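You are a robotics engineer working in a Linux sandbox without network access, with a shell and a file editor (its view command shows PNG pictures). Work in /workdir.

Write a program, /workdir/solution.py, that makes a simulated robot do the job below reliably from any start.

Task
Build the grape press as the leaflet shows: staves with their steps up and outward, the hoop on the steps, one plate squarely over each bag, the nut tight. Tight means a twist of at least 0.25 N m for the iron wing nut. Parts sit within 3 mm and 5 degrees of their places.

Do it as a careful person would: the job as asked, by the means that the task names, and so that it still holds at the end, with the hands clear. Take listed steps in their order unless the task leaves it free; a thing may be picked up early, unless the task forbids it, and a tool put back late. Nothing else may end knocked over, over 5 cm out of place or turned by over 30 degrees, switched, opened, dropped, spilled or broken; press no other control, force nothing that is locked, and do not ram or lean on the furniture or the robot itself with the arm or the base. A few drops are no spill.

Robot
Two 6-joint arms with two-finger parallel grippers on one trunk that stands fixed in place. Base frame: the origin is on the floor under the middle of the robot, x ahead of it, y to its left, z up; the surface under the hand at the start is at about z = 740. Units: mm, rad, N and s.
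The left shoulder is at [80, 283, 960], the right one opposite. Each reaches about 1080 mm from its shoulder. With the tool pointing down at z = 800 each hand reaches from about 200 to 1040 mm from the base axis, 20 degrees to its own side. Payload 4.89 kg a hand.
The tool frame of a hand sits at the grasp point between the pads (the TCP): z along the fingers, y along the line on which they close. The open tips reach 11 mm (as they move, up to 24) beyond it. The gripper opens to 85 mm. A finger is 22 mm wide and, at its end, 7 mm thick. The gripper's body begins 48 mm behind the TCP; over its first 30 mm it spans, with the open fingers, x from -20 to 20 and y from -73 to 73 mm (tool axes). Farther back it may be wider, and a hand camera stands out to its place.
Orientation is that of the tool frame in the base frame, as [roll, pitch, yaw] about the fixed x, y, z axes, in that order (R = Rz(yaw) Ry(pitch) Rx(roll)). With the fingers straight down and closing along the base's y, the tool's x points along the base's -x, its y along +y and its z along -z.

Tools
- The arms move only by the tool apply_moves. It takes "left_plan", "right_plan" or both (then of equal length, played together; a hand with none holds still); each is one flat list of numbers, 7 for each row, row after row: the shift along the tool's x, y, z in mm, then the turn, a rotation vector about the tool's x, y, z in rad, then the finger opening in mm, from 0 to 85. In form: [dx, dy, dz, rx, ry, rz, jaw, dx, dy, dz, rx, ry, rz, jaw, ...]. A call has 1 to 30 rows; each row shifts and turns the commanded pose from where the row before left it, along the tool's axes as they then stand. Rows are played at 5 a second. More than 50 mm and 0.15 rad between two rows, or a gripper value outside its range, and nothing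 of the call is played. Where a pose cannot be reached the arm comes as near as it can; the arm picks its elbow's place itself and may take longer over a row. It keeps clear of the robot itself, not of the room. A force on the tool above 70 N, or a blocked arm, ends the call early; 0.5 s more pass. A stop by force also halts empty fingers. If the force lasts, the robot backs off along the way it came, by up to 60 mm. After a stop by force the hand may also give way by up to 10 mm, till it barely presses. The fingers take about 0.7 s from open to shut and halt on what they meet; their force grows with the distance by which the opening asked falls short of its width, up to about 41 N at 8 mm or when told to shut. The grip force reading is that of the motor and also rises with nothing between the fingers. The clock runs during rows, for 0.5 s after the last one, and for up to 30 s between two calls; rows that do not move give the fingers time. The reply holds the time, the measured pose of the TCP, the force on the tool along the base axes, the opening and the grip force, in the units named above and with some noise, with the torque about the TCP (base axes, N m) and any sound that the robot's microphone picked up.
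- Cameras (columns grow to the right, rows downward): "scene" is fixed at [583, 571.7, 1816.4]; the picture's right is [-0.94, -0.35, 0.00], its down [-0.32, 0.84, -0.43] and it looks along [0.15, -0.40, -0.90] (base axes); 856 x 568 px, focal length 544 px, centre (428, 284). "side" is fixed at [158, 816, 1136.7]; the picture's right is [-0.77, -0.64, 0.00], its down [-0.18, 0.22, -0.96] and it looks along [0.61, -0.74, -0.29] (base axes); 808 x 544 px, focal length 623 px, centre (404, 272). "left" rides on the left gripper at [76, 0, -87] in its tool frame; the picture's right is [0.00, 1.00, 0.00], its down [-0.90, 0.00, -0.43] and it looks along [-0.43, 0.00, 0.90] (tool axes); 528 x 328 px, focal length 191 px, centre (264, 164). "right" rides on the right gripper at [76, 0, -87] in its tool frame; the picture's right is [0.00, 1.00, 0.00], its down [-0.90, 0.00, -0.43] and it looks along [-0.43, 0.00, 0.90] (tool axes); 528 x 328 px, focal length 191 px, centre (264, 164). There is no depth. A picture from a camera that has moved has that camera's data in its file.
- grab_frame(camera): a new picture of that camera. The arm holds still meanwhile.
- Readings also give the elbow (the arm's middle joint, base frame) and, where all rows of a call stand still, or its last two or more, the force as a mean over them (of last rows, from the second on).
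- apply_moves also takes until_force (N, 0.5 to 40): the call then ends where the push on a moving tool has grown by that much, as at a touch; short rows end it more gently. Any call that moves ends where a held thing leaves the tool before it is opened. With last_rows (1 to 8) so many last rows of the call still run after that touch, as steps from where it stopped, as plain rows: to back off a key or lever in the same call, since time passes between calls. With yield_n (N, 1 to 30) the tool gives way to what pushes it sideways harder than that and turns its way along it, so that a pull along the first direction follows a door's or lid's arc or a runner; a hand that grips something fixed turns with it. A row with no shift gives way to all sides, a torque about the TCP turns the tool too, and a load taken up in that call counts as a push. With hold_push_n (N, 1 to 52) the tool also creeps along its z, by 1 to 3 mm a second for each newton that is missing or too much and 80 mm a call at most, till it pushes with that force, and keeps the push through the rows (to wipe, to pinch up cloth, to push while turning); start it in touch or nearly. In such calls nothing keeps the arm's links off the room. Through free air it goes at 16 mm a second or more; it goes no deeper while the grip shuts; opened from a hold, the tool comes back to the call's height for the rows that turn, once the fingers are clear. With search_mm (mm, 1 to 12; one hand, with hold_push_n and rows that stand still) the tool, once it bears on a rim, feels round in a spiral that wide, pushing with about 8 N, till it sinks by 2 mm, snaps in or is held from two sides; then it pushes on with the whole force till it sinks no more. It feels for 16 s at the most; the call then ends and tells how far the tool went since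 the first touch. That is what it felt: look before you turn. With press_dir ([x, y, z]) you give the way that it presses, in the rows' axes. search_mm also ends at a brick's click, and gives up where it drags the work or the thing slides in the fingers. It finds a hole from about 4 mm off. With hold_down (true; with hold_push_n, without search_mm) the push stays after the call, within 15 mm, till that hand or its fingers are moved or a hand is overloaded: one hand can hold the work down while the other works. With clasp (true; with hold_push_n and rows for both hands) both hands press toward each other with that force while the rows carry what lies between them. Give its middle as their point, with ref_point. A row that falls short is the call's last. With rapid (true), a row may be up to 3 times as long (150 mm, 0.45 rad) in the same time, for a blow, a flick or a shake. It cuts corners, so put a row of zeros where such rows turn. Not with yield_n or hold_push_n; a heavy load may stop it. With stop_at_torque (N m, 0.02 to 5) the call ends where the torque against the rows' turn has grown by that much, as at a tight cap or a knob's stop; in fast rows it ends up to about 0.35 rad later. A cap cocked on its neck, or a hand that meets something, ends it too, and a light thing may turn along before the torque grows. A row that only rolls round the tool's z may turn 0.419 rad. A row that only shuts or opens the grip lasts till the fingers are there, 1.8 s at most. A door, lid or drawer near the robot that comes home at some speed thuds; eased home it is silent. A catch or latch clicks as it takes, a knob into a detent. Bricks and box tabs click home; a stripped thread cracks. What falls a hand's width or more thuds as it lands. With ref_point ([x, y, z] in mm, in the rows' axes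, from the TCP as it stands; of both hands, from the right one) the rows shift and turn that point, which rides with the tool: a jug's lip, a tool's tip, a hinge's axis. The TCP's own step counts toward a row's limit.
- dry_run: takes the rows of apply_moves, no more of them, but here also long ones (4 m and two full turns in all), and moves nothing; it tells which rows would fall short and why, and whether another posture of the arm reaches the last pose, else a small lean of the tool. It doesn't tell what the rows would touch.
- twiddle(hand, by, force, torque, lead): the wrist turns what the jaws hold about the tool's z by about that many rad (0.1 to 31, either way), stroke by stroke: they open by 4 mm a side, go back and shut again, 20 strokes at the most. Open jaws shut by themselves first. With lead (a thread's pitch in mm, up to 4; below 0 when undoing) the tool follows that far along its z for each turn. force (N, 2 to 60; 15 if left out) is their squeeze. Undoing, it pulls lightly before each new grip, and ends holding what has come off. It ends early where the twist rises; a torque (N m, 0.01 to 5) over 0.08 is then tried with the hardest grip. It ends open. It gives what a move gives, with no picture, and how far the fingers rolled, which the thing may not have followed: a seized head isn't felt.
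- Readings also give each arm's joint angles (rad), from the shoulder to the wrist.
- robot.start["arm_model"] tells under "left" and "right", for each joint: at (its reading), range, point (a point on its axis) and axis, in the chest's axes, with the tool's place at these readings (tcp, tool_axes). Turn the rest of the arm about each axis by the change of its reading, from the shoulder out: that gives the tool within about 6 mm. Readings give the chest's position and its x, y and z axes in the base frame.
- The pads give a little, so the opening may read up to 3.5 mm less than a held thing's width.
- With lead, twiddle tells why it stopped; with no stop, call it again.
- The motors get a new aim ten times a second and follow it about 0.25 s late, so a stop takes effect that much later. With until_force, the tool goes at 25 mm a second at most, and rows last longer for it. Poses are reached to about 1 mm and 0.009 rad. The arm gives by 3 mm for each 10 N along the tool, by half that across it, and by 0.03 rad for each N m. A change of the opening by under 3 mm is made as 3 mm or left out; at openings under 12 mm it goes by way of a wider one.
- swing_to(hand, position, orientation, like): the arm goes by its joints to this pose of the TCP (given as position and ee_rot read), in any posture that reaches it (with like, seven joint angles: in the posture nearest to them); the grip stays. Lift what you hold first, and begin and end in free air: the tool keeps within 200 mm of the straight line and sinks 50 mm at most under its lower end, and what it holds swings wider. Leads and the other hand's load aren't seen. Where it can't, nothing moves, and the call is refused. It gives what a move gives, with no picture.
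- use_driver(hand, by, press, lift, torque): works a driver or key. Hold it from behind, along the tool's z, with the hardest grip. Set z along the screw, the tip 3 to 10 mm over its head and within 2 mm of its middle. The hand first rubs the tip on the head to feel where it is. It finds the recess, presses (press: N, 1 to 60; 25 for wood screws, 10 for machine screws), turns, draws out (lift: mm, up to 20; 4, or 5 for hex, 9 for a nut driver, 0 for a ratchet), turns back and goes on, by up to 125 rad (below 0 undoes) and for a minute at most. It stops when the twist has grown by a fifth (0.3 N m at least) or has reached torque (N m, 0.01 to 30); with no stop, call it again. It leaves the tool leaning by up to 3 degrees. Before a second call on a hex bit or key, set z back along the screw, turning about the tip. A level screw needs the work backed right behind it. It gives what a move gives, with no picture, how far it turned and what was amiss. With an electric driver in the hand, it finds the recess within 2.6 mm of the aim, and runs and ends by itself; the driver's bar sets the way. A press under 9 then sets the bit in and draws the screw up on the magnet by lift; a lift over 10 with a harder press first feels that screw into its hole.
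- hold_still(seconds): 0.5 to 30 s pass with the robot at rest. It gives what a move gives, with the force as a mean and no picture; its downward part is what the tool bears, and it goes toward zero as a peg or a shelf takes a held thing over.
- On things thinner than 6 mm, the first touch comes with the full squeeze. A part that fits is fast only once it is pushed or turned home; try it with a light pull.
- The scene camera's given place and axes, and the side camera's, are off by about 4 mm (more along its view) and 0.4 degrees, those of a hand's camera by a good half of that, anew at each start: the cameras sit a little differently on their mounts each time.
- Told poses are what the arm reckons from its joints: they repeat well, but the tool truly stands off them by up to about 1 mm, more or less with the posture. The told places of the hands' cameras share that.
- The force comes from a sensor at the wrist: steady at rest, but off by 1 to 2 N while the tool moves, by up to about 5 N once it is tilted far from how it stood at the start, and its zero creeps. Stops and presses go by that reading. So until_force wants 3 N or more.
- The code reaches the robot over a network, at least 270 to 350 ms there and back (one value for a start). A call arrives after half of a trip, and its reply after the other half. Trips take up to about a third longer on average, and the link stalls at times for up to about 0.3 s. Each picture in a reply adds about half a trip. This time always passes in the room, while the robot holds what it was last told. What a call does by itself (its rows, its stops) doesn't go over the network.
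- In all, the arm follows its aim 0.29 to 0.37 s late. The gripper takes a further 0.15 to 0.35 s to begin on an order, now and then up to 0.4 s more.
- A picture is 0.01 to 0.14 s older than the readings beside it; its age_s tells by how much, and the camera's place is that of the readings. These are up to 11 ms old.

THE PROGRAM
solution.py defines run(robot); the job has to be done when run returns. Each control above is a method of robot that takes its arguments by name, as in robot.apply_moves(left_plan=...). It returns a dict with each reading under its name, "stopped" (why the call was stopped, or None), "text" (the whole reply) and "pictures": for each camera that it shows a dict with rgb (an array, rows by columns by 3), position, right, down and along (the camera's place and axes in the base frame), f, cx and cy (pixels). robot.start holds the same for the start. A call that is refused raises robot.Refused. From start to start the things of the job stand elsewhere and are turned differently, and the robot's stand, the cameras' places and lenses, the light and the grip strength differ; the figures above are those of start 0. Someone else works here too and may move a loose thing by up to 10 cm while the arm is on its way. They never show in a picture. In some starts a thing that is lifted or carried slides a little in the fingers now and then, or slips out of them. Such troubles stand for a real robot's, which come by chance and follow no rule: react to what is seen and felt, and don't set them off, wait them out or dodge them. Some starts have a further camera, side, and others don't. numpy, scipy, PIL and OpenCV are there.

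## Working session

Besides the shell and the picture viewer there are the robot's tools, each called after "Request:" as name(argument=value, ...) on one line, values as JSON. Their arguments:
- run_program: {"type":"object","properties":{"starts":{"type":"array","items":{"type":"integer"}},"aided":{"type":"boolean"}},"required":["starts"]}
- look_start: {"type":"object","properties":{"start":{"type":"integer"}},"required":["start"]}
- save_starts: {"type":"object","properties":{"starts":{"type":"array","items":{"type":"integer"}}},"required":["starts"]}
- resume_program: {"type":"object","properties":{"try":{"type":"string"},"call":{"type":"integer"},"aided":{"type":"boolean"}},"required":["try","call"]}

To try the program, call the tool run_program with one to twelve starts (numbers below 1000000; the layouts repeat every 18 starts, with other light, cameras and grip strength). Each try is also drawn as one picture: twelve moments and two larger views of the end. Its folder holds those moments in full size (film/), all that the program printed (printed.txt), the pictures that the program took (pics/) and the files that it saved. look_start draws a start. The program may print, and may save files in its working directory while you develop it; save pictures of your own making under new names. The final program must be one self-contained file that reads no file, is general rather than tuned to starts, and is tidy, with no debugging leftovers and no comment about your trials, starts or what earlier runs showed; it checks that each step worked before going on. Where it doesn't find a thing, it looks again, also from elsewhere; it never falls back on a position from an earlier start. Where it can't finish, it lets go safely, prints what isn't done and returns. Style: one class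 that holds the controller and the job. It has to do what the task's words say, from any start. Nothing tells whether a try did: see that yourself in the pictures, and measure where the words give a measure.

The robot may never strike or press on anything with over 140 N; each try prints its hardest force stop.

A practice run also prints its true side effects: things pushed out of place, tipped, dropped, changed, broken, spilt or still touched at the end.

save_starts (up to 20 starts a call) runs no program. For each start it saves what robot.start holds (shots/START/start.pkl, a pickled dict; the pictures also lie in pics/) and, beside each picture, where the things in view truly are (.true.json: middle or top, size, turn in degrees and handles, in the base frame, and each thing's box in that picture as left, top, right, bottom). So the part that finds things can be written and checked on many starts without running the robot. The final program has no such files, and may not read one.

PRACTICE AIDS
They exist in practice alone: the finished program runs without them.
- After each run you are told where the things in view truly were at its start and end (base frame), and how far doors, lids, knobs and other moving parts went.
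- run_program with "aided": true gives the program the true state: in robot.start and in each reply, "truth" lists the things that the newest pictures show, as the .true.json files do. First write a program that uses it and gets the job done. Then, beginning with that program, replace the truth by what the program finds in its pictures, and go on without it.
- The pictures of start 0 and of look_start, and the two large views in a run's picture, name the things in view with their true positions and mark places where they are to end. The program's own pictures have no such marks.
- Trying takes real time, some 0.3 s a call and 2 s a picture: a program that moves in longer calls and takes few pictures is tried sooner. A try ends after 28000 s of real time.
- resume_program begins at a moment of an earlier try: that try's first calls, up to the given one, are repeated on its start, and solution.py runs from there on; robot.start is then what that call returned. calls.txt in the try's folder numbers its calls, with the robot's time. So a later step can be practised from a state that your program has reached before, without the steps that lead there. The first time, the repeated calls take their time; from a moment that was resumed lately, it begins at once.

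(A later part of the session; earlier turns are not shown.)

```bash
cd /workdir && cat src/a_shapes.py src/b_vision.py
```

```text
"""Builds the grape press: bags, staves, hoop, half plates, block and wing nut.

Every part has a model made of convex solids. The models are searched for by colour,
fitted to the edges in the hand cameras' pictures, and used to plan grips and paths.
Units are mm, rad and N; a pose is a 4 x 4 matrix in the base frame.
"""
import itertools
from functools import lru_cache
from types import SimpleNamespace as Record

import cv2
import numpy as np
from numpy.linalg import inv, norm
from scipy.sparse.csgraph import dijkstra
from scipy.spatial import ConvexHull
from scipy.spatial.transform import Rotation

PI = np.pi
HANDS = ("left", "right")
SIDE = {"left": 1, "right": -1}
TABLE = 740.0

# The press, in heights over the table and distances from the spindle.
FLOOR, SOCKET_TOP, SPINDLE_TOP, SOCKET_RADIUS = 45.0, 59.0, 185.0, 76.5
STEP, STAVE_TOP, BAG_TOP, PLATE_TOP, BLOCK_TOP = 78.0, 100.0, 50.0, 37.5, 26.0
RACK_FLOOR, RACK_TOP, RACK_PITCH = 6.0, 22.0, 46.0


# ---------------------------------------------------------------- poses and solids

def frame(shift=(0, 0, 0), turn=(0, 0, 0)):
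    pose = np.eye(4)
    pose[:3, :3] = Rotation.from_rotvec(np.array(turn, float)).as_matrix()
    pose[:3, 3] = shift
    return pose


def yawed(angle):
    return frame(turn=(0, 0, angle))


def lifted(pose, height):
    return frame((0, 0, height)) @ pose


def about(axes, shift=(0, 0, 0), turn=(0, 0, 0)):
    """The move that shifts along and turns about the given axes."""
    return axes @ frame(shift, turn) @ inv(axes)


def apply(pose, points):
    return np.asarray(points, float) @ pose[:3, :3].T + pose[:3, 3]


def turn_of(pose):
    return Rotation.from_matrix(pose[:3, :3]).as_rotvec()


def yaw_of(pose):
    return np.arctan2(pose[1, 0], pose[0, 0])


def gap(first, second):
    """Distance and angle between two poses."""
    between = inv(first) @ second
    return norm(between[:3, 3]), norm(turn_of(between))


def blend(first, second, share):
    """The pose at that share of the straight way from one pose to another."""
    between = inv(first) @ second
    return first @ frame(between[:3, 3] * share, turn_of(between) * share)


def circle(count):
    return np.arange(count) * 2 * PI / count


def box(xs, ys, zs):
    return np.array(list(itertools.product(xs, ys, zs)), float)


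def slab(outline, half_width):
    return np.array([(x, y, z) for x, z in outline for y in (-half_width, half_width)], float)


def lathe(outline, angles):
    return np.array([(r * np.cos(a), r * np.sin(a), z) for r, z in outline for a in angles])


def ring(outline, count):
    return [lathe(outline, (a, a + 2 * PI / count)) for a in circle(count)]


def segment(radius, chord, z):
    """The part of a circle beyond a chord that lies at that distance along x."""
    end = np.arccos(chord / radius)
    return lathe([(radius, z)], np.linspace(-end, end, 25))


def skin(solid, spacing):
    """Points all over the surface of a convex solid."""
    points = []
    for corners in solid[ConvexHull(solid).simplices]:
        sides = norm(corners - np.roll(corners, 1, axis=0), axis=1)
        a, b, c = np.roll(corners, 1 - int(sides.argmin()), axis=0)
        along = np.linspace(0, 1, int(sides.max() / spacing) + 2)[:, None, None]
        across = np.linspace(0, 1, int(sides.min() / spacing) + 2)[None, :, None]
        points.append((c + along * (a + across * (b - a) - c)).reshape(-1, 3))
    return np.vstack(points)


def thinned(points, spacing):
    return points[np.unique(np.round(points / spacing), axis=0, return_index=True)[1]]


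def depths(shape, points):
    """For each point and each solid of the shape, how far outside of it the point lies."""
    beyond = points @ shape.planes[:, :3].T + shape.planes[:, 3]
    return np.maximum.reduceat(beyond, shape.starts, axis=1)


def hides(shape, points, eye):
    """Which points the shape hides from the eye; all in the shape's own frame."""
    at_point = points @ shape.planes[:, :3].T + shape.planes[:, 3]
    at_eye = shape.planes[:, :3] @ eye + shape.planes[:, 3]
    crossing = at_point / (at_point - at_eye + 1e-9)
    enter = np.where(at_point > 0, np.where(at_eye > 0, 2, crossing), 0)
    leave = np.where((at_point <= 0) & (at_eye > 0), crossing, 1)
    return (np.maximum.reduceat(enter, shape.starts, axis=1)
            < np.minimum.reduceat(leave, shape.starts, axis=1)).any(axis=1)


def make_shape(solids, spacing=2.5):
    """Planes, edge points and surface points of a list of (colour, convex solid)."""
    planes, rows = [], []
    for _, solid in solids:
        hull = ConvexHull(solid)
        faces = hull.equations
        planes.append(faces[np.unique(faces.round(4), axis=0, return_index=True)[1]])
        for face, corner in np.ndindex(hull.neighbors.shape):
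            other = hull.neighbors[face, corner]
            if other > face and faces[face, :3] @ faces[other, :3] < 0.9995:
                a, b = solid[np.delete(hull.simplices[face], corner)]
                count = max(1, int(norm(b - a) / spacing))
                rows += [(a + (b - a) * (i + 0.5) / count, (b - a) / norm(b - a),
                          faces[face, :3], faces[other, :3]) for i in range(count)]
    cloud = thinned(np.vstack([skin(solid, spacing) for _, solid in solids]), spacing)
    shape = Record(planes=np.vstack(planes), starts=np.cumsum([0] + [len(p) for p in planes[:-1]]),
                   colours=[colour for colour, _ in solids], cloud=cloud,
                   solids=[solid for _, solid in solids],
                   middle=(cloud.min(axis=0) + cloud.max(axis=0)) / 2,
                   radius=norm(np.ptp(cloud, axis=0)) / 2)
    points, tangents, first, second = np.array(rows).transpose(1, 0, 2)
    cosine = (first * second).sum(axis=1, keepdims=True)
    sine = np.sqrt(1 - cosine ** 2 + 1e-9)
    over_first, over_second, over_edge = (
        depths(shape, points + 0.1 * way).min(axis=1) < 0
        for way in (first / 2 + (cosine * first - second) / sine,
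                    second / 2 + (cosine * second - first) / sine, first + second))
    real = ~(over_first & over_second) & (over_edge | ~(over_first | over_second))
    out = np.where(over_edge[:, None], np.where(over_first, 1, -1)[:, None] * (second - first),
                   first + second)
    shape.edges = Record(points=points[real], tangents=tangents[real], out=out[real],
                         first=first[real], second=second[real], nook=over_edge[real],
                         sharp=cosine[real, 0] < 0.85)
    return shape


@lru_cache(None)
def model(kind):
    """The shape of a thing; its origin is where it stands, on its axis if it has one."""
    if kind == "press":
        solids = [lathe([(102, FLOOR), (100, 42)], circle(48))]
        solids += ring([(101, FLOOR), (107.8, 58), (112.2, 58), (106.3, 41.5), (101, 42)], 60)
        solids.append(box((-1.7, 1.7), (-62.5, 62.5), (FLOOR, 53)))
        for angle, side in itertools.product(circle(12) + PI / 12, range(4)):
            near, half = (15, 5) if side % 2 else (8, 10)
            wall = slab([(near, FLOOR), (near, SOCKET_TOP - 2.8), (near + 3.8, SOCKET_TOP),
                         (near + 3.8, FLOOR)], half)
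            solids.append(apply(yawed(angle) @ frame((SOCKET_RADIUS, 0, 0)) @ yawed(side * PI / 2),
                                wall))
        solids.append(slab([(-106, 44), (-106, 35), (-135, 21), (-138, 29)], 4.5))
        return make_shape([("red", solid) for solid in solids], 3.0)
    if kind == "rim":
        return make_shape([("red", lathe([(112.2, 56), (112.2, 58)], circle(60)))], 4.0)
    if kind == "spindle":
        outline = [(8, FLOOR), (8, SPINDLE_TOP - 3), (6, SPINDLE_TOP)]
        return make_shape([("white", lathe(outline, circle(16)))])
    if kind == "stave":
        tongue = [(-7, STEP), (-7, STAVE_TOP), (-1.7, STAVE_TOP), (0.9, 93), (0.9, STEP)]
        return make_shape([("wood", box((-7, 7), (-14.2, 14.2), (0, STEP))),
                           ("wood", slab(tongue, 14.2))], 2.0)
    if kind == "rack":
        return make_shape([("wood", box((-138, 138), (-28, 28), (0, RACK_TOP)))], 3.0)
    if kind == "bag":
        shape = make_shape([("purple", np.vstack([
            (segment(62, 18, z) - (40, 0, 0)) * (scale, scale, 1) + (40, 0, 0)
            for low, scale in ((0, 0.83), (5, 0.93), (14, 0.975)) for z in (low, BAG_TOP - low)]))])
        shape.edges.sharp[:] = False
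        return shape
    if kind == "hoop":
        solids = ring([(79.4, 0), (79.4, 16), (82.4, 16), (82.4, 0)], 60)
        solids += [box((-2.7, 2.7), (82.2 * end, 106 * end), (0.3, 15.7)) for end in (-1, 1)]
        return make_shape([("iron", solid) for solid in solids])
    if kind == "plate":
        return make_shape([("wood", np.vstack([segment(66.3, 0.8, z) for z in (0, 13.5)])),
                           ("bar", box((26.3, 42.2), (-39.7, 39.7), (13.5, PLATE_TOP)))])
    if kind == "block":
        boss = ring([(8.7, 12), (8.7, BLOCK_TOP), (19.8, BLOCK_TOP), (19.8, 12)], 30)
        return make_shape([("wood", lathe([(48, 0), (48, 12)], circle(60)))]
                          + [("red", solid) for solid in boss])
    if kind == "nut":
        wing = slab([(15, 4), (15, 19), (45, 29.7), (49.6, 26), (49.6, 17), (45, 10.6)], 3.4)
        solids = ring([(8.3, 0), (8.3, 21.8), (16, 21.8), (16, 0)], 30)
        solids += [apply(yawed(end * PI / 2), wing) for end in (-1, 1)]
        return make_shape([("iron", solid) for solid in solids], 2.0)
    if kind == "clutter":
        return make_shape([("wood", box((-250, 180), (-600, 600), (0, 110)))], 12.0)
    if kind == "leaflet":
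        return make_shape([("white", slab([(0, 0), (150, 0), (150, 272), (0, 5)], 210))], 8.0)
    return make_shape([("blue", lathe([(45, 0), (60, 160)], circle(16)))], 8.0)


def finger_tip(opening):
    """How far the finger tips reach beyond the TCP."""
    return 10.6 + 0.93 * (np.sqrt(57.15 ** 2 - (opening / 2 - 4.9) ** 2) - 43)


@lru_cache(None)
def gripper(opening):
    """The convex solids of a hand in its tool frame, pads first, and points on them."""
    def link(joints, half_width):
        return np.array([(x, y + 6.3 * np.cos(a), z + 6.3 * np.sin(a))
                         for y, z in joints for a in circle(8) for x in (-half_width, half_width)])

    spread, tip = opening / 2 - 4.9, finger_tip(opening)
    drive = 0.588 - np.arcsin(spread / 57.15)
    inner, outer = (12.7 + spread, tip - 44.5), (30.6 + spread, tip - 51)
    knuckle = (30.6 + 31.8 * np.cos(drive), -83.5 + 31.8 * np.sin(drive))
    finger = [box((-11, 11), (opening / 2, opening / 2 + 7), (tip - 38, tip)),
              link([inner, outer, (opening / 2 + 8, tip - 23)], 7.5),
              link([(12.7, -77), inner], 19), link([knuckle, outer], 13.5),
              link([(30.6, -83.5), knuckle], 13.5)]
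    solids = [solid * (1, end, 1) for solid in finger for end in (1, -1)]
    solids += [box((-19, 19), (-30, 30), (-98, -50)), lathe([(39, -95), (39, -142)], circle(16)),
               box((60, 96), (-15, 15), (-117, -80)), box((-58, -37), (-20, 20), (-128, -84))]
    cloud = np.vstack([thinned(skin(solid, step), step)
                       for solid, step in zip(solids, [3] * 2 + [5] * 8 + [8] * 4)])
    return Record(solids=solids, cloud=cloud)


# ---------------------------------------------------------------- pictures

# How many pixels away an edge is looked for, round by round of a fit.
WIDE, NEAR, FINE = (9, 6, 4, 2.5, 1.5, 1.5), (6, 4, 2.5, 1.5, 1.5), (2.5, 1.5, 1.5)


def ramp(value, low, high):
    return np.clip((value - low) / (high - low), 0, 1)


def colour_maps(rgb):
    """For each colour of the scene, how much each pixel has it, from 0 to 1."""
    logs = np.log(cv2.GaussianBlur(rgb.astype(np.float32), (0, 0), 0.7) + 8)
    red, blue = logs[..., 0] - logs[..., 1], logs[..., 2] - logs[..., 1]
    light, hue, chroma = logs.mean(axis=2), np.degrees(np.arctan2(blue, red)), np.hypot(red, blue)

    def hues(low, high):
        return ramp(hue, low - 6, low + 6) * ramp(hue, high + 6, high - 6)

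    dip = cv2.morphologyEx(light, cv2.MORPH_BLACKHAT, np.ones((9, 9)))
    iron = np.maximum(ramp(light, 4.45, 4.1), ramp(dip, 0.15, 0.45)) * ramp(red, 0.32, 0.14)
    return {
        "table": ramp(red, -0.1, -0.22) * ramp(np.abs(blue), 0.3, 0.2) * (1 - iron),
        "red": hues(-16, 14) * ramp(chroma, 0.3, 0.5),
        "wood": hues(-88, -42) * ramp(chroma, 0.14, 0.28),
        "bar": hues(-46, -16) * ramp(chroma, 0.2, 0.35) * ramp(light, 4.9, 4.6),
        "purple": hues(12, 100) * ramp(chroma, 0.04, 0.14),
        "iron": iron * ramp(blue, 0.5, 0.3),
        "white": ramp(light, 4.7, 5.0) * ramp(chroma, 0.2, 0.12),
        "blue": hues(110, 150) * ramp(chroma, 0.4, 0.6),
    }


def make_view(picture):
    pose = frame(picture["position"])
    axes = np.column_stack([picture["right"], picture["down"], picture["along"]])
    pose[:3, :3] = Rotation.from_matrix(axes).as_matrix()
    rgb = np.asarray(picture["rgb"])
    return Record(pose=pose, told=pose, focal=picture["f"], hand=None, maps=colour_maps(rgb),
                  centre=np.array([picture["cx"], picture["cy"]]) - 0.5,
                  image=cv2.GaussianBlur(rgb.astype(np.float32), (0, 0), 0.5),
                  free=np.pad(np.ones(np.array(rgb.shape[:2]) - 4, np.float32), 2))


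def project(view, points, camera=None):
    camera = view.pose if camera is None else camera
    seen = (points - camera[:3, 3]) @ camera[:3, :3]
    return view.centre + view.focal * seen[..., :2] / np.maximum(seen[..., 2:], 1)


def sample(image, pixels):
    """The image's values at a list or a grid of pixel positions; 0 outside of it."""
    grid = np.clip(pixels, -9, 9999).astype(np.float32).reshape(len(pixels), -1, 2)
    return cv2.remap(image, grid, None, cv2.INTER_LINEAR).reshape(pixels.shape[:-1]
                                                                  + image.shape[2:])


def mask_out(view, mask, solids, margin):
    """Clears the pixels of the mask that these solids cover."""
    for solid in solids:
        if ((solid - view.pose[:3, 3]) @ view.pose[:3, 2]).min() > 5:
            pixels = np.clip(project(view, solid), -9999, 9999).round().astype(np.int32)
            cv2.fillConvexPoly(mask, cv2.convexHull(pixels), 0)
            cv2.polylines(mask, [cv2.convexHull(pixels)], True, 0, 2 * margin + 1)


def unexplained(view, things):
    """The view without the pixels that known things account for."""
    rest = Record(**vars(view))
    rest.free = view.free.copy()
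    for thing in things:
        mask_out(view, rest.free, [apply(thing.pose, solid) for solid in thing.shape.solids], 1)
    return rest


def in_sight(eye, points, things):
    """Which points are hidden from the eye by none of the things."""
    seen = np.ones(len(points), bool)
    for thing in things:
        rays = points - eye
        middle = apply(thing.pose, thing.shape.middle) - eye
        share = np.clip(rays @ middle / (rays * rays).sum(axis=1), 0, 1)
        near = seen & (norm(rays * share[:, None] - middle, axis=1) < thing.shape.radius)
        if near.any():
            back = inv(thing.pose)
            seen[near] = ~hides(thing.shape, apply(back, points[near]), apply(back, eye))
    return seen


def match_edges(view, thing, others, reach):
    """Pairs the thing's visible edge points with the picture's edges within reach pixels."""
    edges, pose = thing.shape.edges, thing.pose
    eye = apply(inv(pose), view.pose[:3, 3])
    rays = (eye - edges.points) / norm(eye - edges.points, axis=1, keepdims=True)
    first, second = (edges.first * rays).sum(axis=1), (edges.second * rays).sum(axis=1)
    outline = (first * second < 0) & ~edges.nook
    inner = np.where(edges.nook, np.maximum(first, second) > 0.1,
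                     edges.sharp & (np.minimum(first, second) > 0.05))
    chosen = np.flatnonzero(outline | inner)
    nudged = edges.points + 0.15 * edges.out
    if len(chosen):
        chosen = chosen[sample(view.free, project(view, apply(pose, nudged[chosen]))) > 0.99]
    chosen = chosen[in_sight(view.pose[:3, 3], apply(pose, nudged[chosen]), [thing] + others)]
    outline = outline[chosen]
    outline[outline] = ~hides(thing.shape, (nudged - 300 * rays)[chosen[outline]], eye)
    if reach > 3:
        chosen, outline = chosen[outline], outline[outline]
    if len(chosen) < 4:
        return None
    points = edges.points[chosen]
    pixels = project(view, apply(pose, points))
    along = project(view, apply(pose, points + edges.tangents[chosen])) - pixels
    length = norm(along, axis=1)
    along /= length[:, None] + 1e-9
    normals = along[:, ::-1] * (-1, 1)
    outward = project(view, apply(pose, points + edges.out[chosen])) - pixels
    normals *= np.where((outward * normals).sum(axis=1) < 0, -1, 1)[:, None]

    steps = np.arange(-reach - 1, reach + 1.01, 0.5)
    grid = pixels[:, None] + steps[:, None] * normals[:, None]
    profile = sum(sample(view.image, grid + side * along[:, None]) for side in (-0.8, 0, 0.8)) / 3
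    slope = norm(profile[:, 2:] - profile[:, :-2], axis=2)
    before, here, after = slope[:, :-2], slope[:, 1:-1], slope[:, 2:]
    grid, steps = grid[:, 2:-2], steps[2:-2]
    own = np.minimum(sum(view.maps[colour] for colour in set(thing.shape.colours)), 1)
    inside, outside = (sample(np.dstack([own, view.maps["table"]]), grid + side * normals[:, None]).T
                       for side in (-1.5, 2))
    border = np.maximum(inside[0] * (1 - 0.7 * outside[0]), 0.4 * (1 - inside[1]) * outside[1])
    fitting = np.where(outline[:, None], 0.03 + border.T, 1)
    score = (here * fitting * (here >= before) * (here > after) * np.exp(-(steps / reach) ** 2)
             * (sample(view.free, grid) > 0.99))
    best = np.arange(len(points)), score.argmax(axis=1)
    bend = np.minimum(before[best] - 2 * here[best] + after[best], -1e-6)
    offsets = steps[best[1]] + 0.5 * np.clip(0.5 * (before[best] - after[best]) / bend, -1, 1)
    strength = ramp(here[best], 3, 18) * (score[best] > 0) * ramp(fitting[best], 0.03, 0.25)
    cover = np.minimum(1, length * 2)
    return Record(view=view, thing=thing, points=points, normals=normals, cover=cover,
                  targets=pixels + offsets[:, None] * normals, weights=strength * np.sqrt(cover),
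                  outline=outline, hit=(np.abs(offsets) < 1) & (strength > 0.2))


def misfit(match, pose, camera=None):
    pixels = project(match.view, apply(pose, match.points), camera)
    return ((pixels - match.targets) * match.normals).sum(axis=1) * match.weights


def robust_solve(residuals, values, scale):
    """Values, expected to be about 1 at most, that bring most residuals within the scale."""
    here, unit = residuals(values), np.eye(len(values))
    slopes = np.column_stack([residuals(values + 0.01 * way) - here for way in unit]) / 0.01
    change = np.zeros(len(values))
    for _ in range(8):
        weighted = slopes.T / (1 + ((here + slopes @ change) / scale) ** 2)
        change = -np.linalg.solve(weighted @ slopes + unit, weighted @ here + values)
    return values + change


def fit_pose(views, group, others, play, axes=None, reaches=WIDE):
    """Moves a rigid group of things onto their edges in the views, and rates the fit.

    play says how far they may be off, as shifts and turns of the frame axes. The rating
    holds the share of the outline and of all edges that the pictures confirm.
    """
    if axes is None:
        axes = frame(apply(group[0].pose, group[0].shape.middle))
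    play = np.array(play, float)
    loose = np.flatnonzero(play)
    starts = {id(thing): inv(axes) @ thing.pose for thing in group}

    def moved(values):
        change = np.zeros(6)
        change[loose] = values * play[loose]
        return axes @ frame(change[:3], change[3:])

    def residuals(values):
        pose = moved(values)
        return np.concatenate([misfit(m, pose @ starts[id(m.thing)]) for m in matches])

    values = np.zeros(len(loose))
    for reach in reaches:
        matches = [match_edges(view, thing, others + [t for t in group if t is not thing], reach)
                   for view in views for thing in group]
        matches = [match for match in matches if match]
        if not matches:
            return Record(share=0.0, merit=0.0, seen=0.0)
        if len(loose):
            values = robust_solve(residuals, values, reach / 3.5)
        for thing in group:
            thing.pose = moved(values) @ starts[id(thing)]
    cover, outline, hit = (np.concatenate([getattr(match, name) for match in matches])
                           for name in ("cover", "outline", "hit"))
    return Record(share=cover @ (hit & outline) / (cover @ outline + 15),
                  merit=cover @ hit / (cover.sum() + 15), seen=cover @ outline)


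def best_fit(views, group, others, tries, axes=None):
    """Fits the group in several tries of (first move, play, reaches, bonus); keeps the best."""
    before, fits = [thing.pose for thing in group], []
    for move, play, reaches, bonus in tries:
        for thing, pose in zip(group, before):
            thing.pose = move @ pose
        fits.append(fit_pose(views, group, others, play, axes, reaches))
        fits[-1].merit += bonus
        fits[-1].poses = [thing.pose for thing in group]
    best = max(fits, key=lambda fit: fit.merit)
    for thing, pose in zip(group, best.poses):
        thing.pose = pose
    best.fits = fits  #D
    return best


def search(views, shape, rest, heights, low, high, yaws, count=1, cell=3.0):
    """The likeliest poses of a shape lying as in rest, as (score, pose), best first.

    Level cuts through the shape must show its colour from all sides, and their
    surroundings must not.
    """
    xs, ys = (np.arange(a, b, cell) for a, b in zip(low, high))
    half = int(norm(apply(rest, shape.cloud)[:, :2], axis=1).max() / cell) + 6
    span = np.arange(-half, half + 1) * cell
    layers = []
    for height in heights:
        cut = depths(shape, apply(inv(rest), box(span, span, [height])))
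        colour = shape.colours[np.bincount(cut.argmin(axis=1)[cut.min(axis=1) < 0]).argmax()]
        inside = (cut.min(axis=1) < 1).reshape(len(span), -1).astype(np.uint8)
        away = cv2.distanceTransform(1 - inside, cv2.DIST_L2, 3) * cell
        around = (away > 4) & (away < 14)
        kernel = (inside / inside.sum() - around / around.sum()).astype(np.float32)
        points = box(xs, ys, [TABLE + height]).reshape(len(xs), len(ys), 3)
        votes, weights = 0, 0.3
        for view in views:
            pixels = project(view, points)
            weight = (sample(view.free, pixels) * view.focal
                      / norm(points - view.pose[:3, 3], axis=2))
            votes = votes + weight * sample(view.maps[colour] - view.maps["table"], pixels)
            weights = weights + weight
        layers.append((np.maximum(votes / weights, -0.2).astype(np.float32), kernel))
    scores = np.zeros((len(yaws), len(xs), len(ys)), np.float32)
    for (index, yaw), (evidence, kernel) in itertools.product(enumerate(yaws), layers):
        spin = cv2.getRotationMatrix2D((half, half), np.degrees(yaw), 1)
        scores[index] += cv2.filter2D(evidence, -1, cv2.warpAffine(kernel, spin, kernel.shape),
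                                      borderType=cv2.BORDER_CONSTANT) / len(layers)
    best, turns, found = scores.max(axis=0), scores.argmax(axis=0), []
    for _ in range(count):
        i, j = np.unravel_index(best.argmax(), best.shape)
        pose = frame((xs[i], ys[j], TABLE), (0, 0, yaws[turns[i, j]]))
        found.append((float(best[i, j]), pose @ rest))
        best[np.hypot(*np.meshgrid(xs - xs[i], ys - ys[j], indexing="ij"))
             < min(shape.radius, 150)] = -1
    return found


def surprise(view, colours, things):
    """How deep the known things lie in each pixel, and how much it speaks for another thing
    of these colours: it counts against it where they are missing, and not at all where a
    known thing has them.
    """
    depth = np.full((len(colours) + 1, view.free.size), 1e4, np.float32)
    for thing in things:
        points = apply(thing.pose, thing.shape.cloud)
        away = ((points - view.pose[:3, 3]) @ view.pose[:3, 2]).astype(np.float32)
        x, y = project(view, points).round().astype(int).T
        shown = (away > 5) & (x >= 0) & (y >= 0) & (y < len(view.free)) & (x < len(view.free.T))
        for layer, colour in zip(depth, (*colours, None)):
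            if colour in (None, *thing.shape.colours) or thing.kind == "leaflet":
                np.minimum.at(layer, (y * len(view.free.T) + x)[shown], away[shown])
    *coloured, front = (cv2.erode(layer.reshape(view.free.shape), np.ones((size, size)))
                        for layer, size in zip(depth, [5] * len(colours) + [3]))
    present = np.minimum(sum(view.maps[colour] for colour in colours), 1)
    news = sum(view.maps[colour] * (layer > np.minimum(front + 15, 9e3))
               for colour, layer in zip(colours, coloured))
    return front, np.minimum(news, 1) + present - 1


def hunt(views, shape, things, low, high, cell, count=14):
    """The likeliest poses of a shape that lies anyhow in a box, as (score, pose), best first."""
    ticks = [np.arange(a, b, cell, np.float32) for a, b in zip(low, high)]
    grid = np.stack(np.meshgrid(*ticks, indexing="ij"), axis=-1)
    points, votes, weights = grid.reshape(len(grid), -1, 3), 0, 0.7
    for view in views:
        front, news = surprise(view, sorted(set(shape.colours)), things)
        away = (points - view.pose[:3, 3]) @ view.pose[:3, 2]
        front, news, free = sample(np.dstack([front, news, view.free]), project(view, points)).T
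        weight = free.T * (away < front.T + 4) * np.minimum(1, 2 * view.focal / np.abs(away))
        votes, weights = votes + weight * news.T, weights + weight
    volume = np.pad((votes / weights).reshape(grid.shape[:3]), 1, constant_values=-1)

    def cells(places):
        index = ((places - np.float32(low)) / cell + 1.5).astype(np.int32)
        return tuple(np.clip(index[..., i], 0, volume.shape[i] - 1) for i in range(3))

    for thing in things:
        volume[cells(apply(thing.pose, thing.shape.cloud))] = -0.5
    chance = np.random.default_rng(0)
    odds = np.maximum(volume[1:-1, 1:-1, 1:-1].ravel() - 0.15, 1e-3).astype(float) ** 3
    cloud = chance.permutation(shape.cloud - shape.middle).astype(np.float32)
    total = 60000
    lying = Rotation.create_group("O")[chance.integers(24, size=total)]
    turns = (Rotation.from_rotvec(chance.normal(size=(total, 3)) * chance.random((total, 1)) ** 2)
             * Rotation.from_euler("z", chance.uniform(-PI, PI, (total, 1))) * lying)
    middles = (grid.reshape(-1, 3)[chance.choice(len(odds), total, p=odds / odds.sum())]
               - turns.apply(cloud[chance.integers(len(cloud), size=total)]))

    def merit(turns, middles, size):
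        spread = cloud[:size] @ turns.as_matrix().transpose(0, 2, 1).astype(np.float32)
        return volume[cells(spread + middles[:, None].astype(np.float32))].mean(axis=1)

    for keep, size, step in ((3000, 40, 7), (1200, 100, 4), (500, 250, 2.5), (300, 400, 1.2)):
        scores = merit(turns, middles, size)
        best = np.argsort(-scores)[:keep]
        quats, middles, scores = turns[best].as_quat(), middles[best], scores[best]
        for _ in range(25):
            nudge = chance.normal(size=(2, keep, 3)) * chance.random((2, keep, 1)) * step
            turns = Rotation.from_rotvec(nudge[0] * 2 / shape.radius) * Rotation.from_quat(quats)
            tried = merit(turns, middles + nudge[1], size)
            better = tried > scores
            quats[better], scores[better] = turns[better].as_quat(), tried[better]
            middles[better] += nudge[1][better]
        turns = Rotation.from_quat(quats)
    found = []
    for index in np.argsort(-scores):
        pose = frame(middles[index], turns[int(index)].as_rotvec()) @ frame(-shape.middle)
        if len(found) < count and all(
                (depths(shape, apply(inv(other) @ pose, shape.cloud[::29])).min(axis=1) > 3).mean()
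                > 0.03 for _, other in found):
            found.append((float(scores[index]), pose))
    return found


def calibrate(views, things):
    """Finds how a camera sits off its told place, from views of a fixed group of things."""
    play = np.array([3, 3, 3, 0.006, 0.006, 0.006, 20, 20, 0.2])
    starts = [thing.pose for thing in things]

    def unpacked(values):
        values = values * play
        shift = starts[0] @ frame((*values[6:8], 0), (0, 0, values[8])) @ inv(starts[0])
        return frame(values[:3], values[3:6]), shift

    def residuals(values):
        error, shift = unpacked(values)
        return np.concatenate([misfit(match, shift @ start, match.view.told @ error)
                               for match, start in matches])

    values = np.zeros(9)
    for reach in (10, 6, 3.5, 2, 1.5, 1.5):
        matches = [(match_edges(view, thing, [t for t in things if t is not thing], reach), start)
                   for view in views for thing, start in zip(things, starts)]
        matches = [(match, start) for match, start in matches if match]
        values = robust_solve(residuals, values, reach / 3.5)
        error, shift = unpacked(values)
        for view in views:
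            view.pose = view.told @ error
        for thing, start in zip(things, starts):
            thing.pose = shift @ start
    return error
```

```bash
cd /workdir && cat src/c_arm.py src/d_grips.py
```

```text
# ---------------------------------------------------------------- arms and paths

DOWN = frame(turn=(0, PI, 0))
SHOULDER = {hand: np.array([60.0, 420.0 * SIDE[hand], 960.0]) for hand in HANDS}
UPPER_ARM, FOREARM, WRIST_ASIDE, WRIST_AHEAD, HAND_LENGTH = 425.0, 392.0, 134.0, 100.0, 242.0
SPIN_LIMIT = 2.98
MAP_LOW, MAP_SIZE = (330, -760), (1000, 1520)
MARGINS = np.array([0, 2, 4, 7, 12, 20, 32])
BALL = thinned(lathe([(np.sin(a), np.cos(a)) for a in np.linspace(0, PI, 7)], circle(12)), 0.3)


def joints_for(hand, tools):
    """Heading, shoulder, elbow, pitch, roll and spin for tool poses, and which are in reach."""
    tools = np.array(tools)
    x, y, z = (tools[:, :3, 3] - HAND_LENGTH * tools[:, :3, 2] - SHOULDER[hand]).T
    out = np.maximum(np.hypot(x, y), 2 * WRIST_ASIDE)
    heading = np.arctan2(y, x) + SIDE[hand] * np.arcsin(WRIST_ASIDE / out)
    turn = (Rotation.from_euler("z", -heading[:, None])
            * Rotation.from_matrix((tools @ DOWN)[:, :3, :3]))
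    pitch, roll, spin = turn.as_euler("YXZ").T
    ahead = np.sqrt(out ** 2 - WRIST_ASIDE ** 2) - WRIST_AHEAD * np.cos(pitch)
    up = z + WRIST_AHEAD * np.sin(pitch)
    cosine = (ahead ** 2 + up ** 2 - UPPER_ARM ** 2 - FOREARM ** 2) / (2 * UPPER_ARM * FOREARM)
    elbow = np.arccos(np.clip(cosine, -1, 1))
    shoulder = np.arctan2(ahead, up) - np.arctan2(FOREARM * np.sin(elbow),
                                                  UPPER_ARM + FOREARM * np.cos(elbow))
    fine = ((elbow > 0.17) & (elbow < 2.45) & (out > 2.5 * WRIST_ASIDE) & (pitch > -1.35)
            & (pitch < 0.85) & (np.abs(roll) < 1.15) & (np.abs(spin) < SPIN_LIMIT + 0.02))
    return np.column_stack([heading, shoulder, elbow, pitch, roll, spin]), fine


def postures(hand, joints):
    """The tool poses at these joint angles, and the middles of balls that fill the arm."""
    heading, shoulder, elbow, pitch = joints.T[:4, :, None]
    up = np.array([0, 0, 1])
    ahead = np.cos(heading) * (1, 0, 0) + np.sin(heading) * (0, 1, 0)
    bend = SHOULDER[hand] + UPPER_ARM * (np.sin(shoulder) * ahead + np.cos(shoulder) * up)
    first = bend + FOREARM * (np.sin(shoulder + elbow) * ahead + np.cos(shoulder + elbow) * up)
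    second = first + WRIST_ASIDE * SIDE[hand] * np.cross(ahead, up)
    third = second + WRIST_AHEAD * (np.cos(pitch) * ahead - np.sin(pitch) * up)
    tools = np.tile(np.eye(4), (len(joints), 1, 1))
    turn = Rotation.from_euler("z", heading) * Rotation.from_euler("YXZ", joints[:, 3:])
    tools[:, :3, :3] = turn.as_matrix() @ DOWN[:3, :3]
    tools[:, :3, 3] = third + HAND_LENGTH * tools[:, :3, 2]
    links = [(bend, first, 7), (first, second, 3), (second, third, 3),
             (third, third + 70 * tools[:, :3, 2], 2)]
    return tools, np.stack([a + (b - a) * share for a, b, count in links
                            for share in np.linspace(0, 1, count)], axis=1)


def map_cells(points):
    x, y = (np.clip(points[..., i] - MAP_LOW[i], 0, MAP_SIZE[i] - 1).astype(np.int32) for i in (0, 1))
    return x * MAP_SIZE[1] + y


def relief(things):
    """Maps of how high one must be to keep each of the margins from the things and the table."""
    heights = np.full(MAP_SIZE, TABLE, np.float32)
    for thing in things:
        points = apply(thing.pose, thing.shape.cloud).astype(np.float32)
        np.maximum.at(heights.reshape(-1), map_cells(points), points[:, 2])
    layers = []
    for margin, step in zip(MARGINS[1:], np.diff(MARGINS)):
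        span = np.arange(-step, step + 1)
        heights = cv2.dilate(heights, np.uint8(np.hypot(*np.meshgrid(span, span)) < step + 0.3))
        layers.append(heights.ravel() + np.float32(0.9 * margin - 1))
    return np.array(layers)


def placed(poses, cloud):
    """The cloud of points at each of the poses."""
    poses = poses.astype(np.float32)
    return cloud.astype(np.float32) @ poses[:, :3, :3].transpose(0, 2, 1) + poses[:, None, :3, 3]


def room(layers, clouds):
    """For each cloud of points, the widest margin that it keeps."""
    cells, heights = map_cells(clouds), clouds[..., 2]
    near = np.nonzero(heights <= layers[-1][cells])
    kept = np.full(len(clouds), len(layers))
    np.minimum.at(kept, near[0], (heights[near] > layers[:, cells[near]]).sum(axis=0))
    return MARGINS[kept]


def arm_room(hand, joints, layers, cloud):
    """The margin that the arm and the cloud that rides on its tool keep at each posture."""
    tools, balls = postures(hand, joints)
    arm = (balls[:, 3:, None] + 60 * BALL).reshape(len(tools), -1, 3)
    return np.minimum(room(layers, placed(tools, cloud)), room(layers, arm))


def tool_room(hand, tools, layers, cloud):
    """The same for tool poses; it is -1 where they are out of reach."""
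    joints, fine = joints_for(hand, tools)
    margins = np.full(len(joints), -1)
    if fine.any():
        margins[fine] = arm_room(hand, joints[fine], layers, cloud)
    return margins


def stride(first, second):
    """About how far the hand's points travel between two postures."""
    return norm((first - second) * (800, 700, 400, 300, 250, 110), axis=-1)


def route(hand, start, goal, layers, cloud, risk):
    """The cheapest clear way between two tool poses, or None.

    It is a list of legs, each with its postures and their margins. Narrow places cost
    extra, and so does what risk says of the tool poses.
    """
    poses = [start, goal]
    for end in (start, goal):
        home = (SHOULDER[hand] - end[:3, 3]) * (1, 1, 0)
        home /= norm(home)
        shifts = [home * back + (0, 0, up) for back, up in
                  ((0, 30), (0, 60), (0, 100), (0, 140), (0, 200), (40, 0), (40, 100), (90, 40),
                   (90, 150), (160, 120), (160, 240))]
        shifts += [np.array([45 * np.cos(a), 45 * np.sin(a), 15]) for a in circle(8)]
        poses += [frame(shift) @ end for shift in shifts + [-70 * end[:3, 2], -140 * end[:3, 2]]]
    nodes, fine = joints_for(hand, poses)
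    margins = arm_room(hand, nodes, layers, cloud)
    least = min(4, *margins[:2])
    nodes = np.vstack([nodes[:2], nodes[2:][(fine & (margins >= max(least, 4)))[2:]]])
    costs, legs = 1.35 * stride(nodes[:, None], nodes) + 50, {}
    for _ in range(400):
        total, came = dijkstra(costs, indices=0, return_predecessors=True)
        if total[1] > 1e5:
            break
        way = [1]
        while way[0]:
            way.insert(0, came[way[0]])
        pairs = list(zip(way, way[1:]))
        if all(pair in legs for pair in pairs):
            return [legs[pair] for pair in pairs]
        for a, b in set(pairs) - set(legs):
            length = stride(nodes[a], nodes[b])
            joints = np.linspace(nodes[a], nodes[b], int(length / 14) + 3)
            margins = arm_room(hand, joints, layers, cloud)
            away = np.minimum(stride(joints, nodes[0]), stride(joints, nodes[1]))
            needed = np.where(away < 25, least, np.where(away < 220, max(least, 2), 12))
            dear = 3 * ramp(margins, 32, 2) ** 2 + risk(postures(hand, joints)[0])
            costs[a, b] = length * (1 + dear.mean()) + 50 + 1e6 * (margins < needed).any()
            legs[a, b] = Record(joints=joints, margins=margins)
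    return None


def paced(hand, leg, speed):
    """Tool poses along a leg, a row apart: slow at its ends and in narrow places."""
    tools = postures(hand, leg.joints)[0]
    steps = np.array([gap(a, b) for a, b in zip(tools, tools[1:])])
    way = np.append(0, np.cumsum(np.maximum(steps[:, 0], steps[:, 1] * 320) + 1e-6))
    limits = np.clip(leg.margins * 2.0, 10, speed)
    limits[[0, -1]] = 5
    marks = [0.0]
    while marks[-1] < way[-1]:
        pace = np.sqrt(limits ** 2 + 16 * np.abs(way - marks[-1])).min()
        marks.append(marks[-1] + min(pace, speed))
    marks = np.array(marks[1:]) * way[-1] / marks[-1]
    joints = np.column_stack([np.interp(marks, way, column) for column in leg.joints.T])
    return list(postures(hand, joints)[0])


# ---------------------------------------------------------------- parts and their grips

BACK_OFF, LIFT, SPARE, SAG = 50.0, 32.0, 6, 10.0
# How many there are, where to cut them for the search, the yaws to try, the merit that a find
# needs, and how high over its place a part is brought before it is lowered.
PARTS = {
    "leaflet": Record(count=1, cuts=(4,), yaws=np.arange(-0.7, 0.71, 0.035), merit=0.95),
    "jug": Record(count=1, cuts=(40, 120), yaws=(0,), merit=0.7),
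    "rack": Record(count=2, cuts=(19,), yaws=circle(120)[:60], merit=1.2),
    "block": Record(count=1, cuts=(10, 24), yaws=(0,), merit=1.0, hover=72),
    "plate": Record(count=2, cuts=(11, 35), yaws=circle(48), merit=1.1, hover=110),
    "bag": Record(count=2, cuts=(8, 42), yaws=circle(48), merit=1.27, hover=34),
    "hoop": Record(count=1, cuts=(3, 13), yaws=circle(72)[:36], merit=1.0, hover=42),
    "nut": Record(count=1, cuts=(10, 20), yaws=circle(48)[:24], merit=1.08, hover=34),
    "stave": Record(count=0, hover=35),
}
ORDER = ("bag", "stave", "hoop", "plate", "block", "nut")
NUT_LOOSE, NUT_TIGHT, PITCH, TWIST = 171.0, FLOOR + BAG_TOP + PLATE_TOP + BLOCK_TOP, 2.0, 0.5


def make_thing(kind, pose):
    return Record(kind=kind, shape=model(kind), pose=pose, rack=None, views=[], done=False)


def middle_of(thing):
    return apply(thing.pose, thing.shape.middle)


def tilt_of(pose):
    return np.arccos(np.clip(pose[2, 2], -1, 1))


def grounded(shape, pose):
    """The pose, raised or lowered till the shape touches the table."""
    return lifted(pose, TABLE - apply(pose, shape.cloud)[:, 2].min())


def pointing_down(position, yaw=0.0):
    return frame(position) @ yawed(yaw) @ DOWN


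def pinches(width, opening, choices):
    """A family of grips of one width.

    A choice is the point under the finger tips, the yaw of the hand, its lean about
    the line on which the fingers close, and a cost.
    """
    poses = [pointing_down(np.add(point, (0, 0, 11 * abs(np.sin(lean)))), yaw)
             @ frame(turn=(0, lean, 0)) @ frame((0, 0, -finger_tip(width)))
             for point, yaw, lean, _ in choices]
    return Record(width=width, opening=opening, poses=np.array(poses),
                  costs=np.array([choice[3] for choice in choices]))


@lru_cache(None)
def grips(kind):
    """The families of grips for a kind of part, in the part's frame."""
    across, along, leans = (PI / 2, -PI / 2), (0, PI), np.radians(np.arange(-48, 49, 12))
    every = itertools.product
    if kind == "stave":
        return [pinches(8, 17, [((-3, 0, STEP + 2), yaw, lean, 3 * lean ** 2)
                                for yaw, lean in every(across, leans)]),
                pinches(28, 37, [((0, 0, 72), yaw, lean, 2 + 2 * lean ** 2)
                                 for yaw, lean in every(along, leans)])]
    if kind == "bag":
        return [pinches(43, 52, [((39.7, aside, 17), yaw, lean,
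                                  (lean - 0.2) ** 2 + (aside / 14) ** 2 + np.sin(yaw) * lean * aside / 10)
                                 for yaw, lean, aside in every(across, leans, range(-24, 25, 4))])]
    if kind == "hoop":
        return [pinches(5, 18, [((0, 95.5 * end, 2), yaw, lean, 3 * lean ** 2 + (np.sin(yaw) * end < 0) / 2)
                                for end, yaw, lean in every((1, -1), across, leans[1:-1])])]
    if kind == "plate":
        return [pinches(16, 22, [((34.2, aside, height), yaw, lean,
                                  2 * lean ** 2 + (aside / 30) ** 2 + (height - 16) / 10)
                                 for yaw, lean, aside, height
                                 in every(across, leans, range(-27, 28, 9), (16, 26.5))])]
    if kind == "block":
        return [pinches(39, 49, [((0, 0, 13.5), yaw, lean, 3 * lean ** 2)
                                 for yaw, lean in every(circle(12), leans)])]
    return [pinches(32, 42, [((0, 0, 3), yaw, lean, 3 * lean ** 2)
                             for yaw, lean in every(across, leans)])]


def wraps(shape, width, line, points, yaws=(0,)):
    """A family of grips from all round; the fingers close along the line through the points."""
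    closing = {"x": yawed(PI / 2), "y": np.eye(4), "z": frame(turn=(PI / 2, 0, 0))}[line]
    tip, cloud = finger_tip(width), thinned(shape.cloud, 4)
    contacts = np.array([yawed(yaw) @ frame(point) @ closing @ yawed(flip)
                         for yaw, point, flip in itertools.product(yaws, points, (0, PI))])
    depth, angle = np.array(list(itertools.product((-2.5, 1, 5, 10), circle(24)))).T
    ways = np.array([frame(turn=(0, a, 0)) @ frame((0, 0, d - tip)) for d, a in zip(depth, angle)])
    poses = (contacts[:, None] @ ways).reshape(-1, 4, 4)
    costs = (2 + norm(contacts[:, :3, 3] - shape.middle, axis=1)[:, None] / 40 - depth / 8).ravel()
    x, y, z = placed(inv(poses), cloud).T
    x, y = np.abs(x), np.abs(y)
    clear = ~((z < tip + 2) & (x < 13) & (y > width / 2 + 2) & (y < width / 2 + 28)
              | (z < tip - 38) & (x < 22) & (y < 75) | (z < -78)).any(axis=0)
    return Record(width=width, opening=min(width + 9, 85), poses=poses[clear], costs=costs[clear])


@lru_cache(None)
def spare_grips(kind):
    """Grips for a part that lies where its usual ones can't take it."""
    length = box([0], [0], range(12, 73, 12))
    choices = {
        "stave": [(28, "y", length), (14, "x", length)],
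        "bag": [(43, "x", box([39.7], (-12, 0, 12), (14, 25, 36))),
                (50, "z", box([38], (-25, 0, 25), [25]))],
        "hoop": [(3, "x", [(80.9, 0, 8)], circle(24)), (16, "z", [(80.9, 0, 8)], circle(12))],
        "plate": [(79, "y", [(34.2, 0, 26)]), (16, "x", box([34.2], (-25, 0, 25), [27])),
                  (13, "z", [*box([13], (-50, -20, 20, 50), [6.7]), (55, 0, 6.7)]),
                  (37, "z", box([34.2], (-25, 0, 25), [18.7]))],
        "block": [(39, "x", [(0, 0, 19)], circle(12)[:6]), (12, "z", [(37, 0, 6)], circle(12))],
        "nut": [(32, "x", [(0, 0, 11)], (-0.5, 0, 0.5)), (7, "x", [(0, 33, 18)], (0, PI)),
                (22, "z", [(0, 0, 11)])],
    }
    return [wraps(model(kind), *choice) for choice in choices[kind]]


def places(kind):
    """Where the parts of a kind go, in the press's frame; each place lists its equal poses."""
    plate_rest = FLOOR + BAG_TOP
    if kind == "stave":
        angles = sorted(circle(12) - 11 * PI / 12, key=abs)
        return [[yawed(angle) @ frame((SOCKET_RADIUS, 0, FLOOR))] for angle in angles]
    if kind in ("bag", "plate"):
        return [[frame((0, 0, FLOOR if kind == "bag" else plate_rest), (0, 0, yaw))]
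                for yaw in (0, PI)]
    height, yaws = {"hoop": (FLOOR + STEP, (0, PI)), "block": (plate_rest + PLATE_TOP, circle(12)),
                    "nut": (NUT_LOOSE, circle(12))}[kind]
    return [[frame((0, 0, height), (0, 0, yaw)) for yaw in yaws]]


def off_place(thing, goal):
    """Distance and angle between a part and a place; a part on the spindle may have any yaw."""
    distance = norm(middle_of(thing) - apply(goal, thing.shape.middle))
    if thing.kind in ("block", "nut"):
        return distance, tilt_of(thing.pose)
    return distance, gap(thing.pose, goal)[1]


def grip_costs(hand, family, pose, layers, costs, rise=None):
    """Adds to the grips' costs that of taking a part at the pose, or of lowering it by rise."""
    cloud = gripper(family.opening if rise else min(family.opening + SPARE, 85)).cloud
    tools, rise = pose @ family.poses, rise or LIFT
    stations = [tools, lifted(tools, rise), tools @ frame((0, 0, -BACK_OFF)),
                lifted(tools, rise / 2), tools @ frame((0, 0, -BACK_OFF / 2))]
    for station in stations[:3]:
        joints, fine = joints_for(hand, station)
        costs = costs + np.where(fine, 0.3 * ramp(joints[:, 2], 0.45, 0.17), np.inf)
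    least = np.full(len(costs), MARGINS[-1])
    for station in stations:
        left = np.isfinite(costs) & (least > 0)
        if left.any():
            least[left] = np.minimum(least[left], tool_room(hand, station[left], layers, cloud))
    return costs + np.where(least > 0, 2 / np.maximum(least, 1), np.inf)


def takings(families, pose, layers):
    """The grips that can take a part at the pose, as a family for each hand and width."""
    found = []
    for hand, family in itertools.product(HANDS, families):
        costs = grip_costs(hand, family, pose, layers, family.costs)
        fine = np.isfinite(costs)
        if fine.any():
            found.append(Record(hand=hand, width=family.width, opening=family.opening,
                                poses=family.poses[fine], costs=costs[fine]))
    return found


def transfer(families, start, goals, rise, layers):
    """The cheapest move with one of these grips from a pose to one of the goals, or None."""
    best = None
    for family, goal in itertools.product(families, goals):
        hand = family.hand
        costs = grip_costs(hand, family, goal, layers, family.costs, rise)
        if not np.isfinite(costs).any():
            continue
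        spins = [joints_for(hand, pose @ family.poses)[0][:, 5] for pose in (start, goal)]
        costs += 0.05 * np.abs(spins[0] - spins[1]) + 0.3 * (SIDE[hand] * (start - goal)[1, 3] < 0)
        if not best or costs.min() < best.cost:
            best = Record(hand=hand, width=family.width, opening=family.opening, goal=goal,
                          rise=rise, grip=family.poses[costs.argmin()], cost=costs.min(), final=False)
    return best
```

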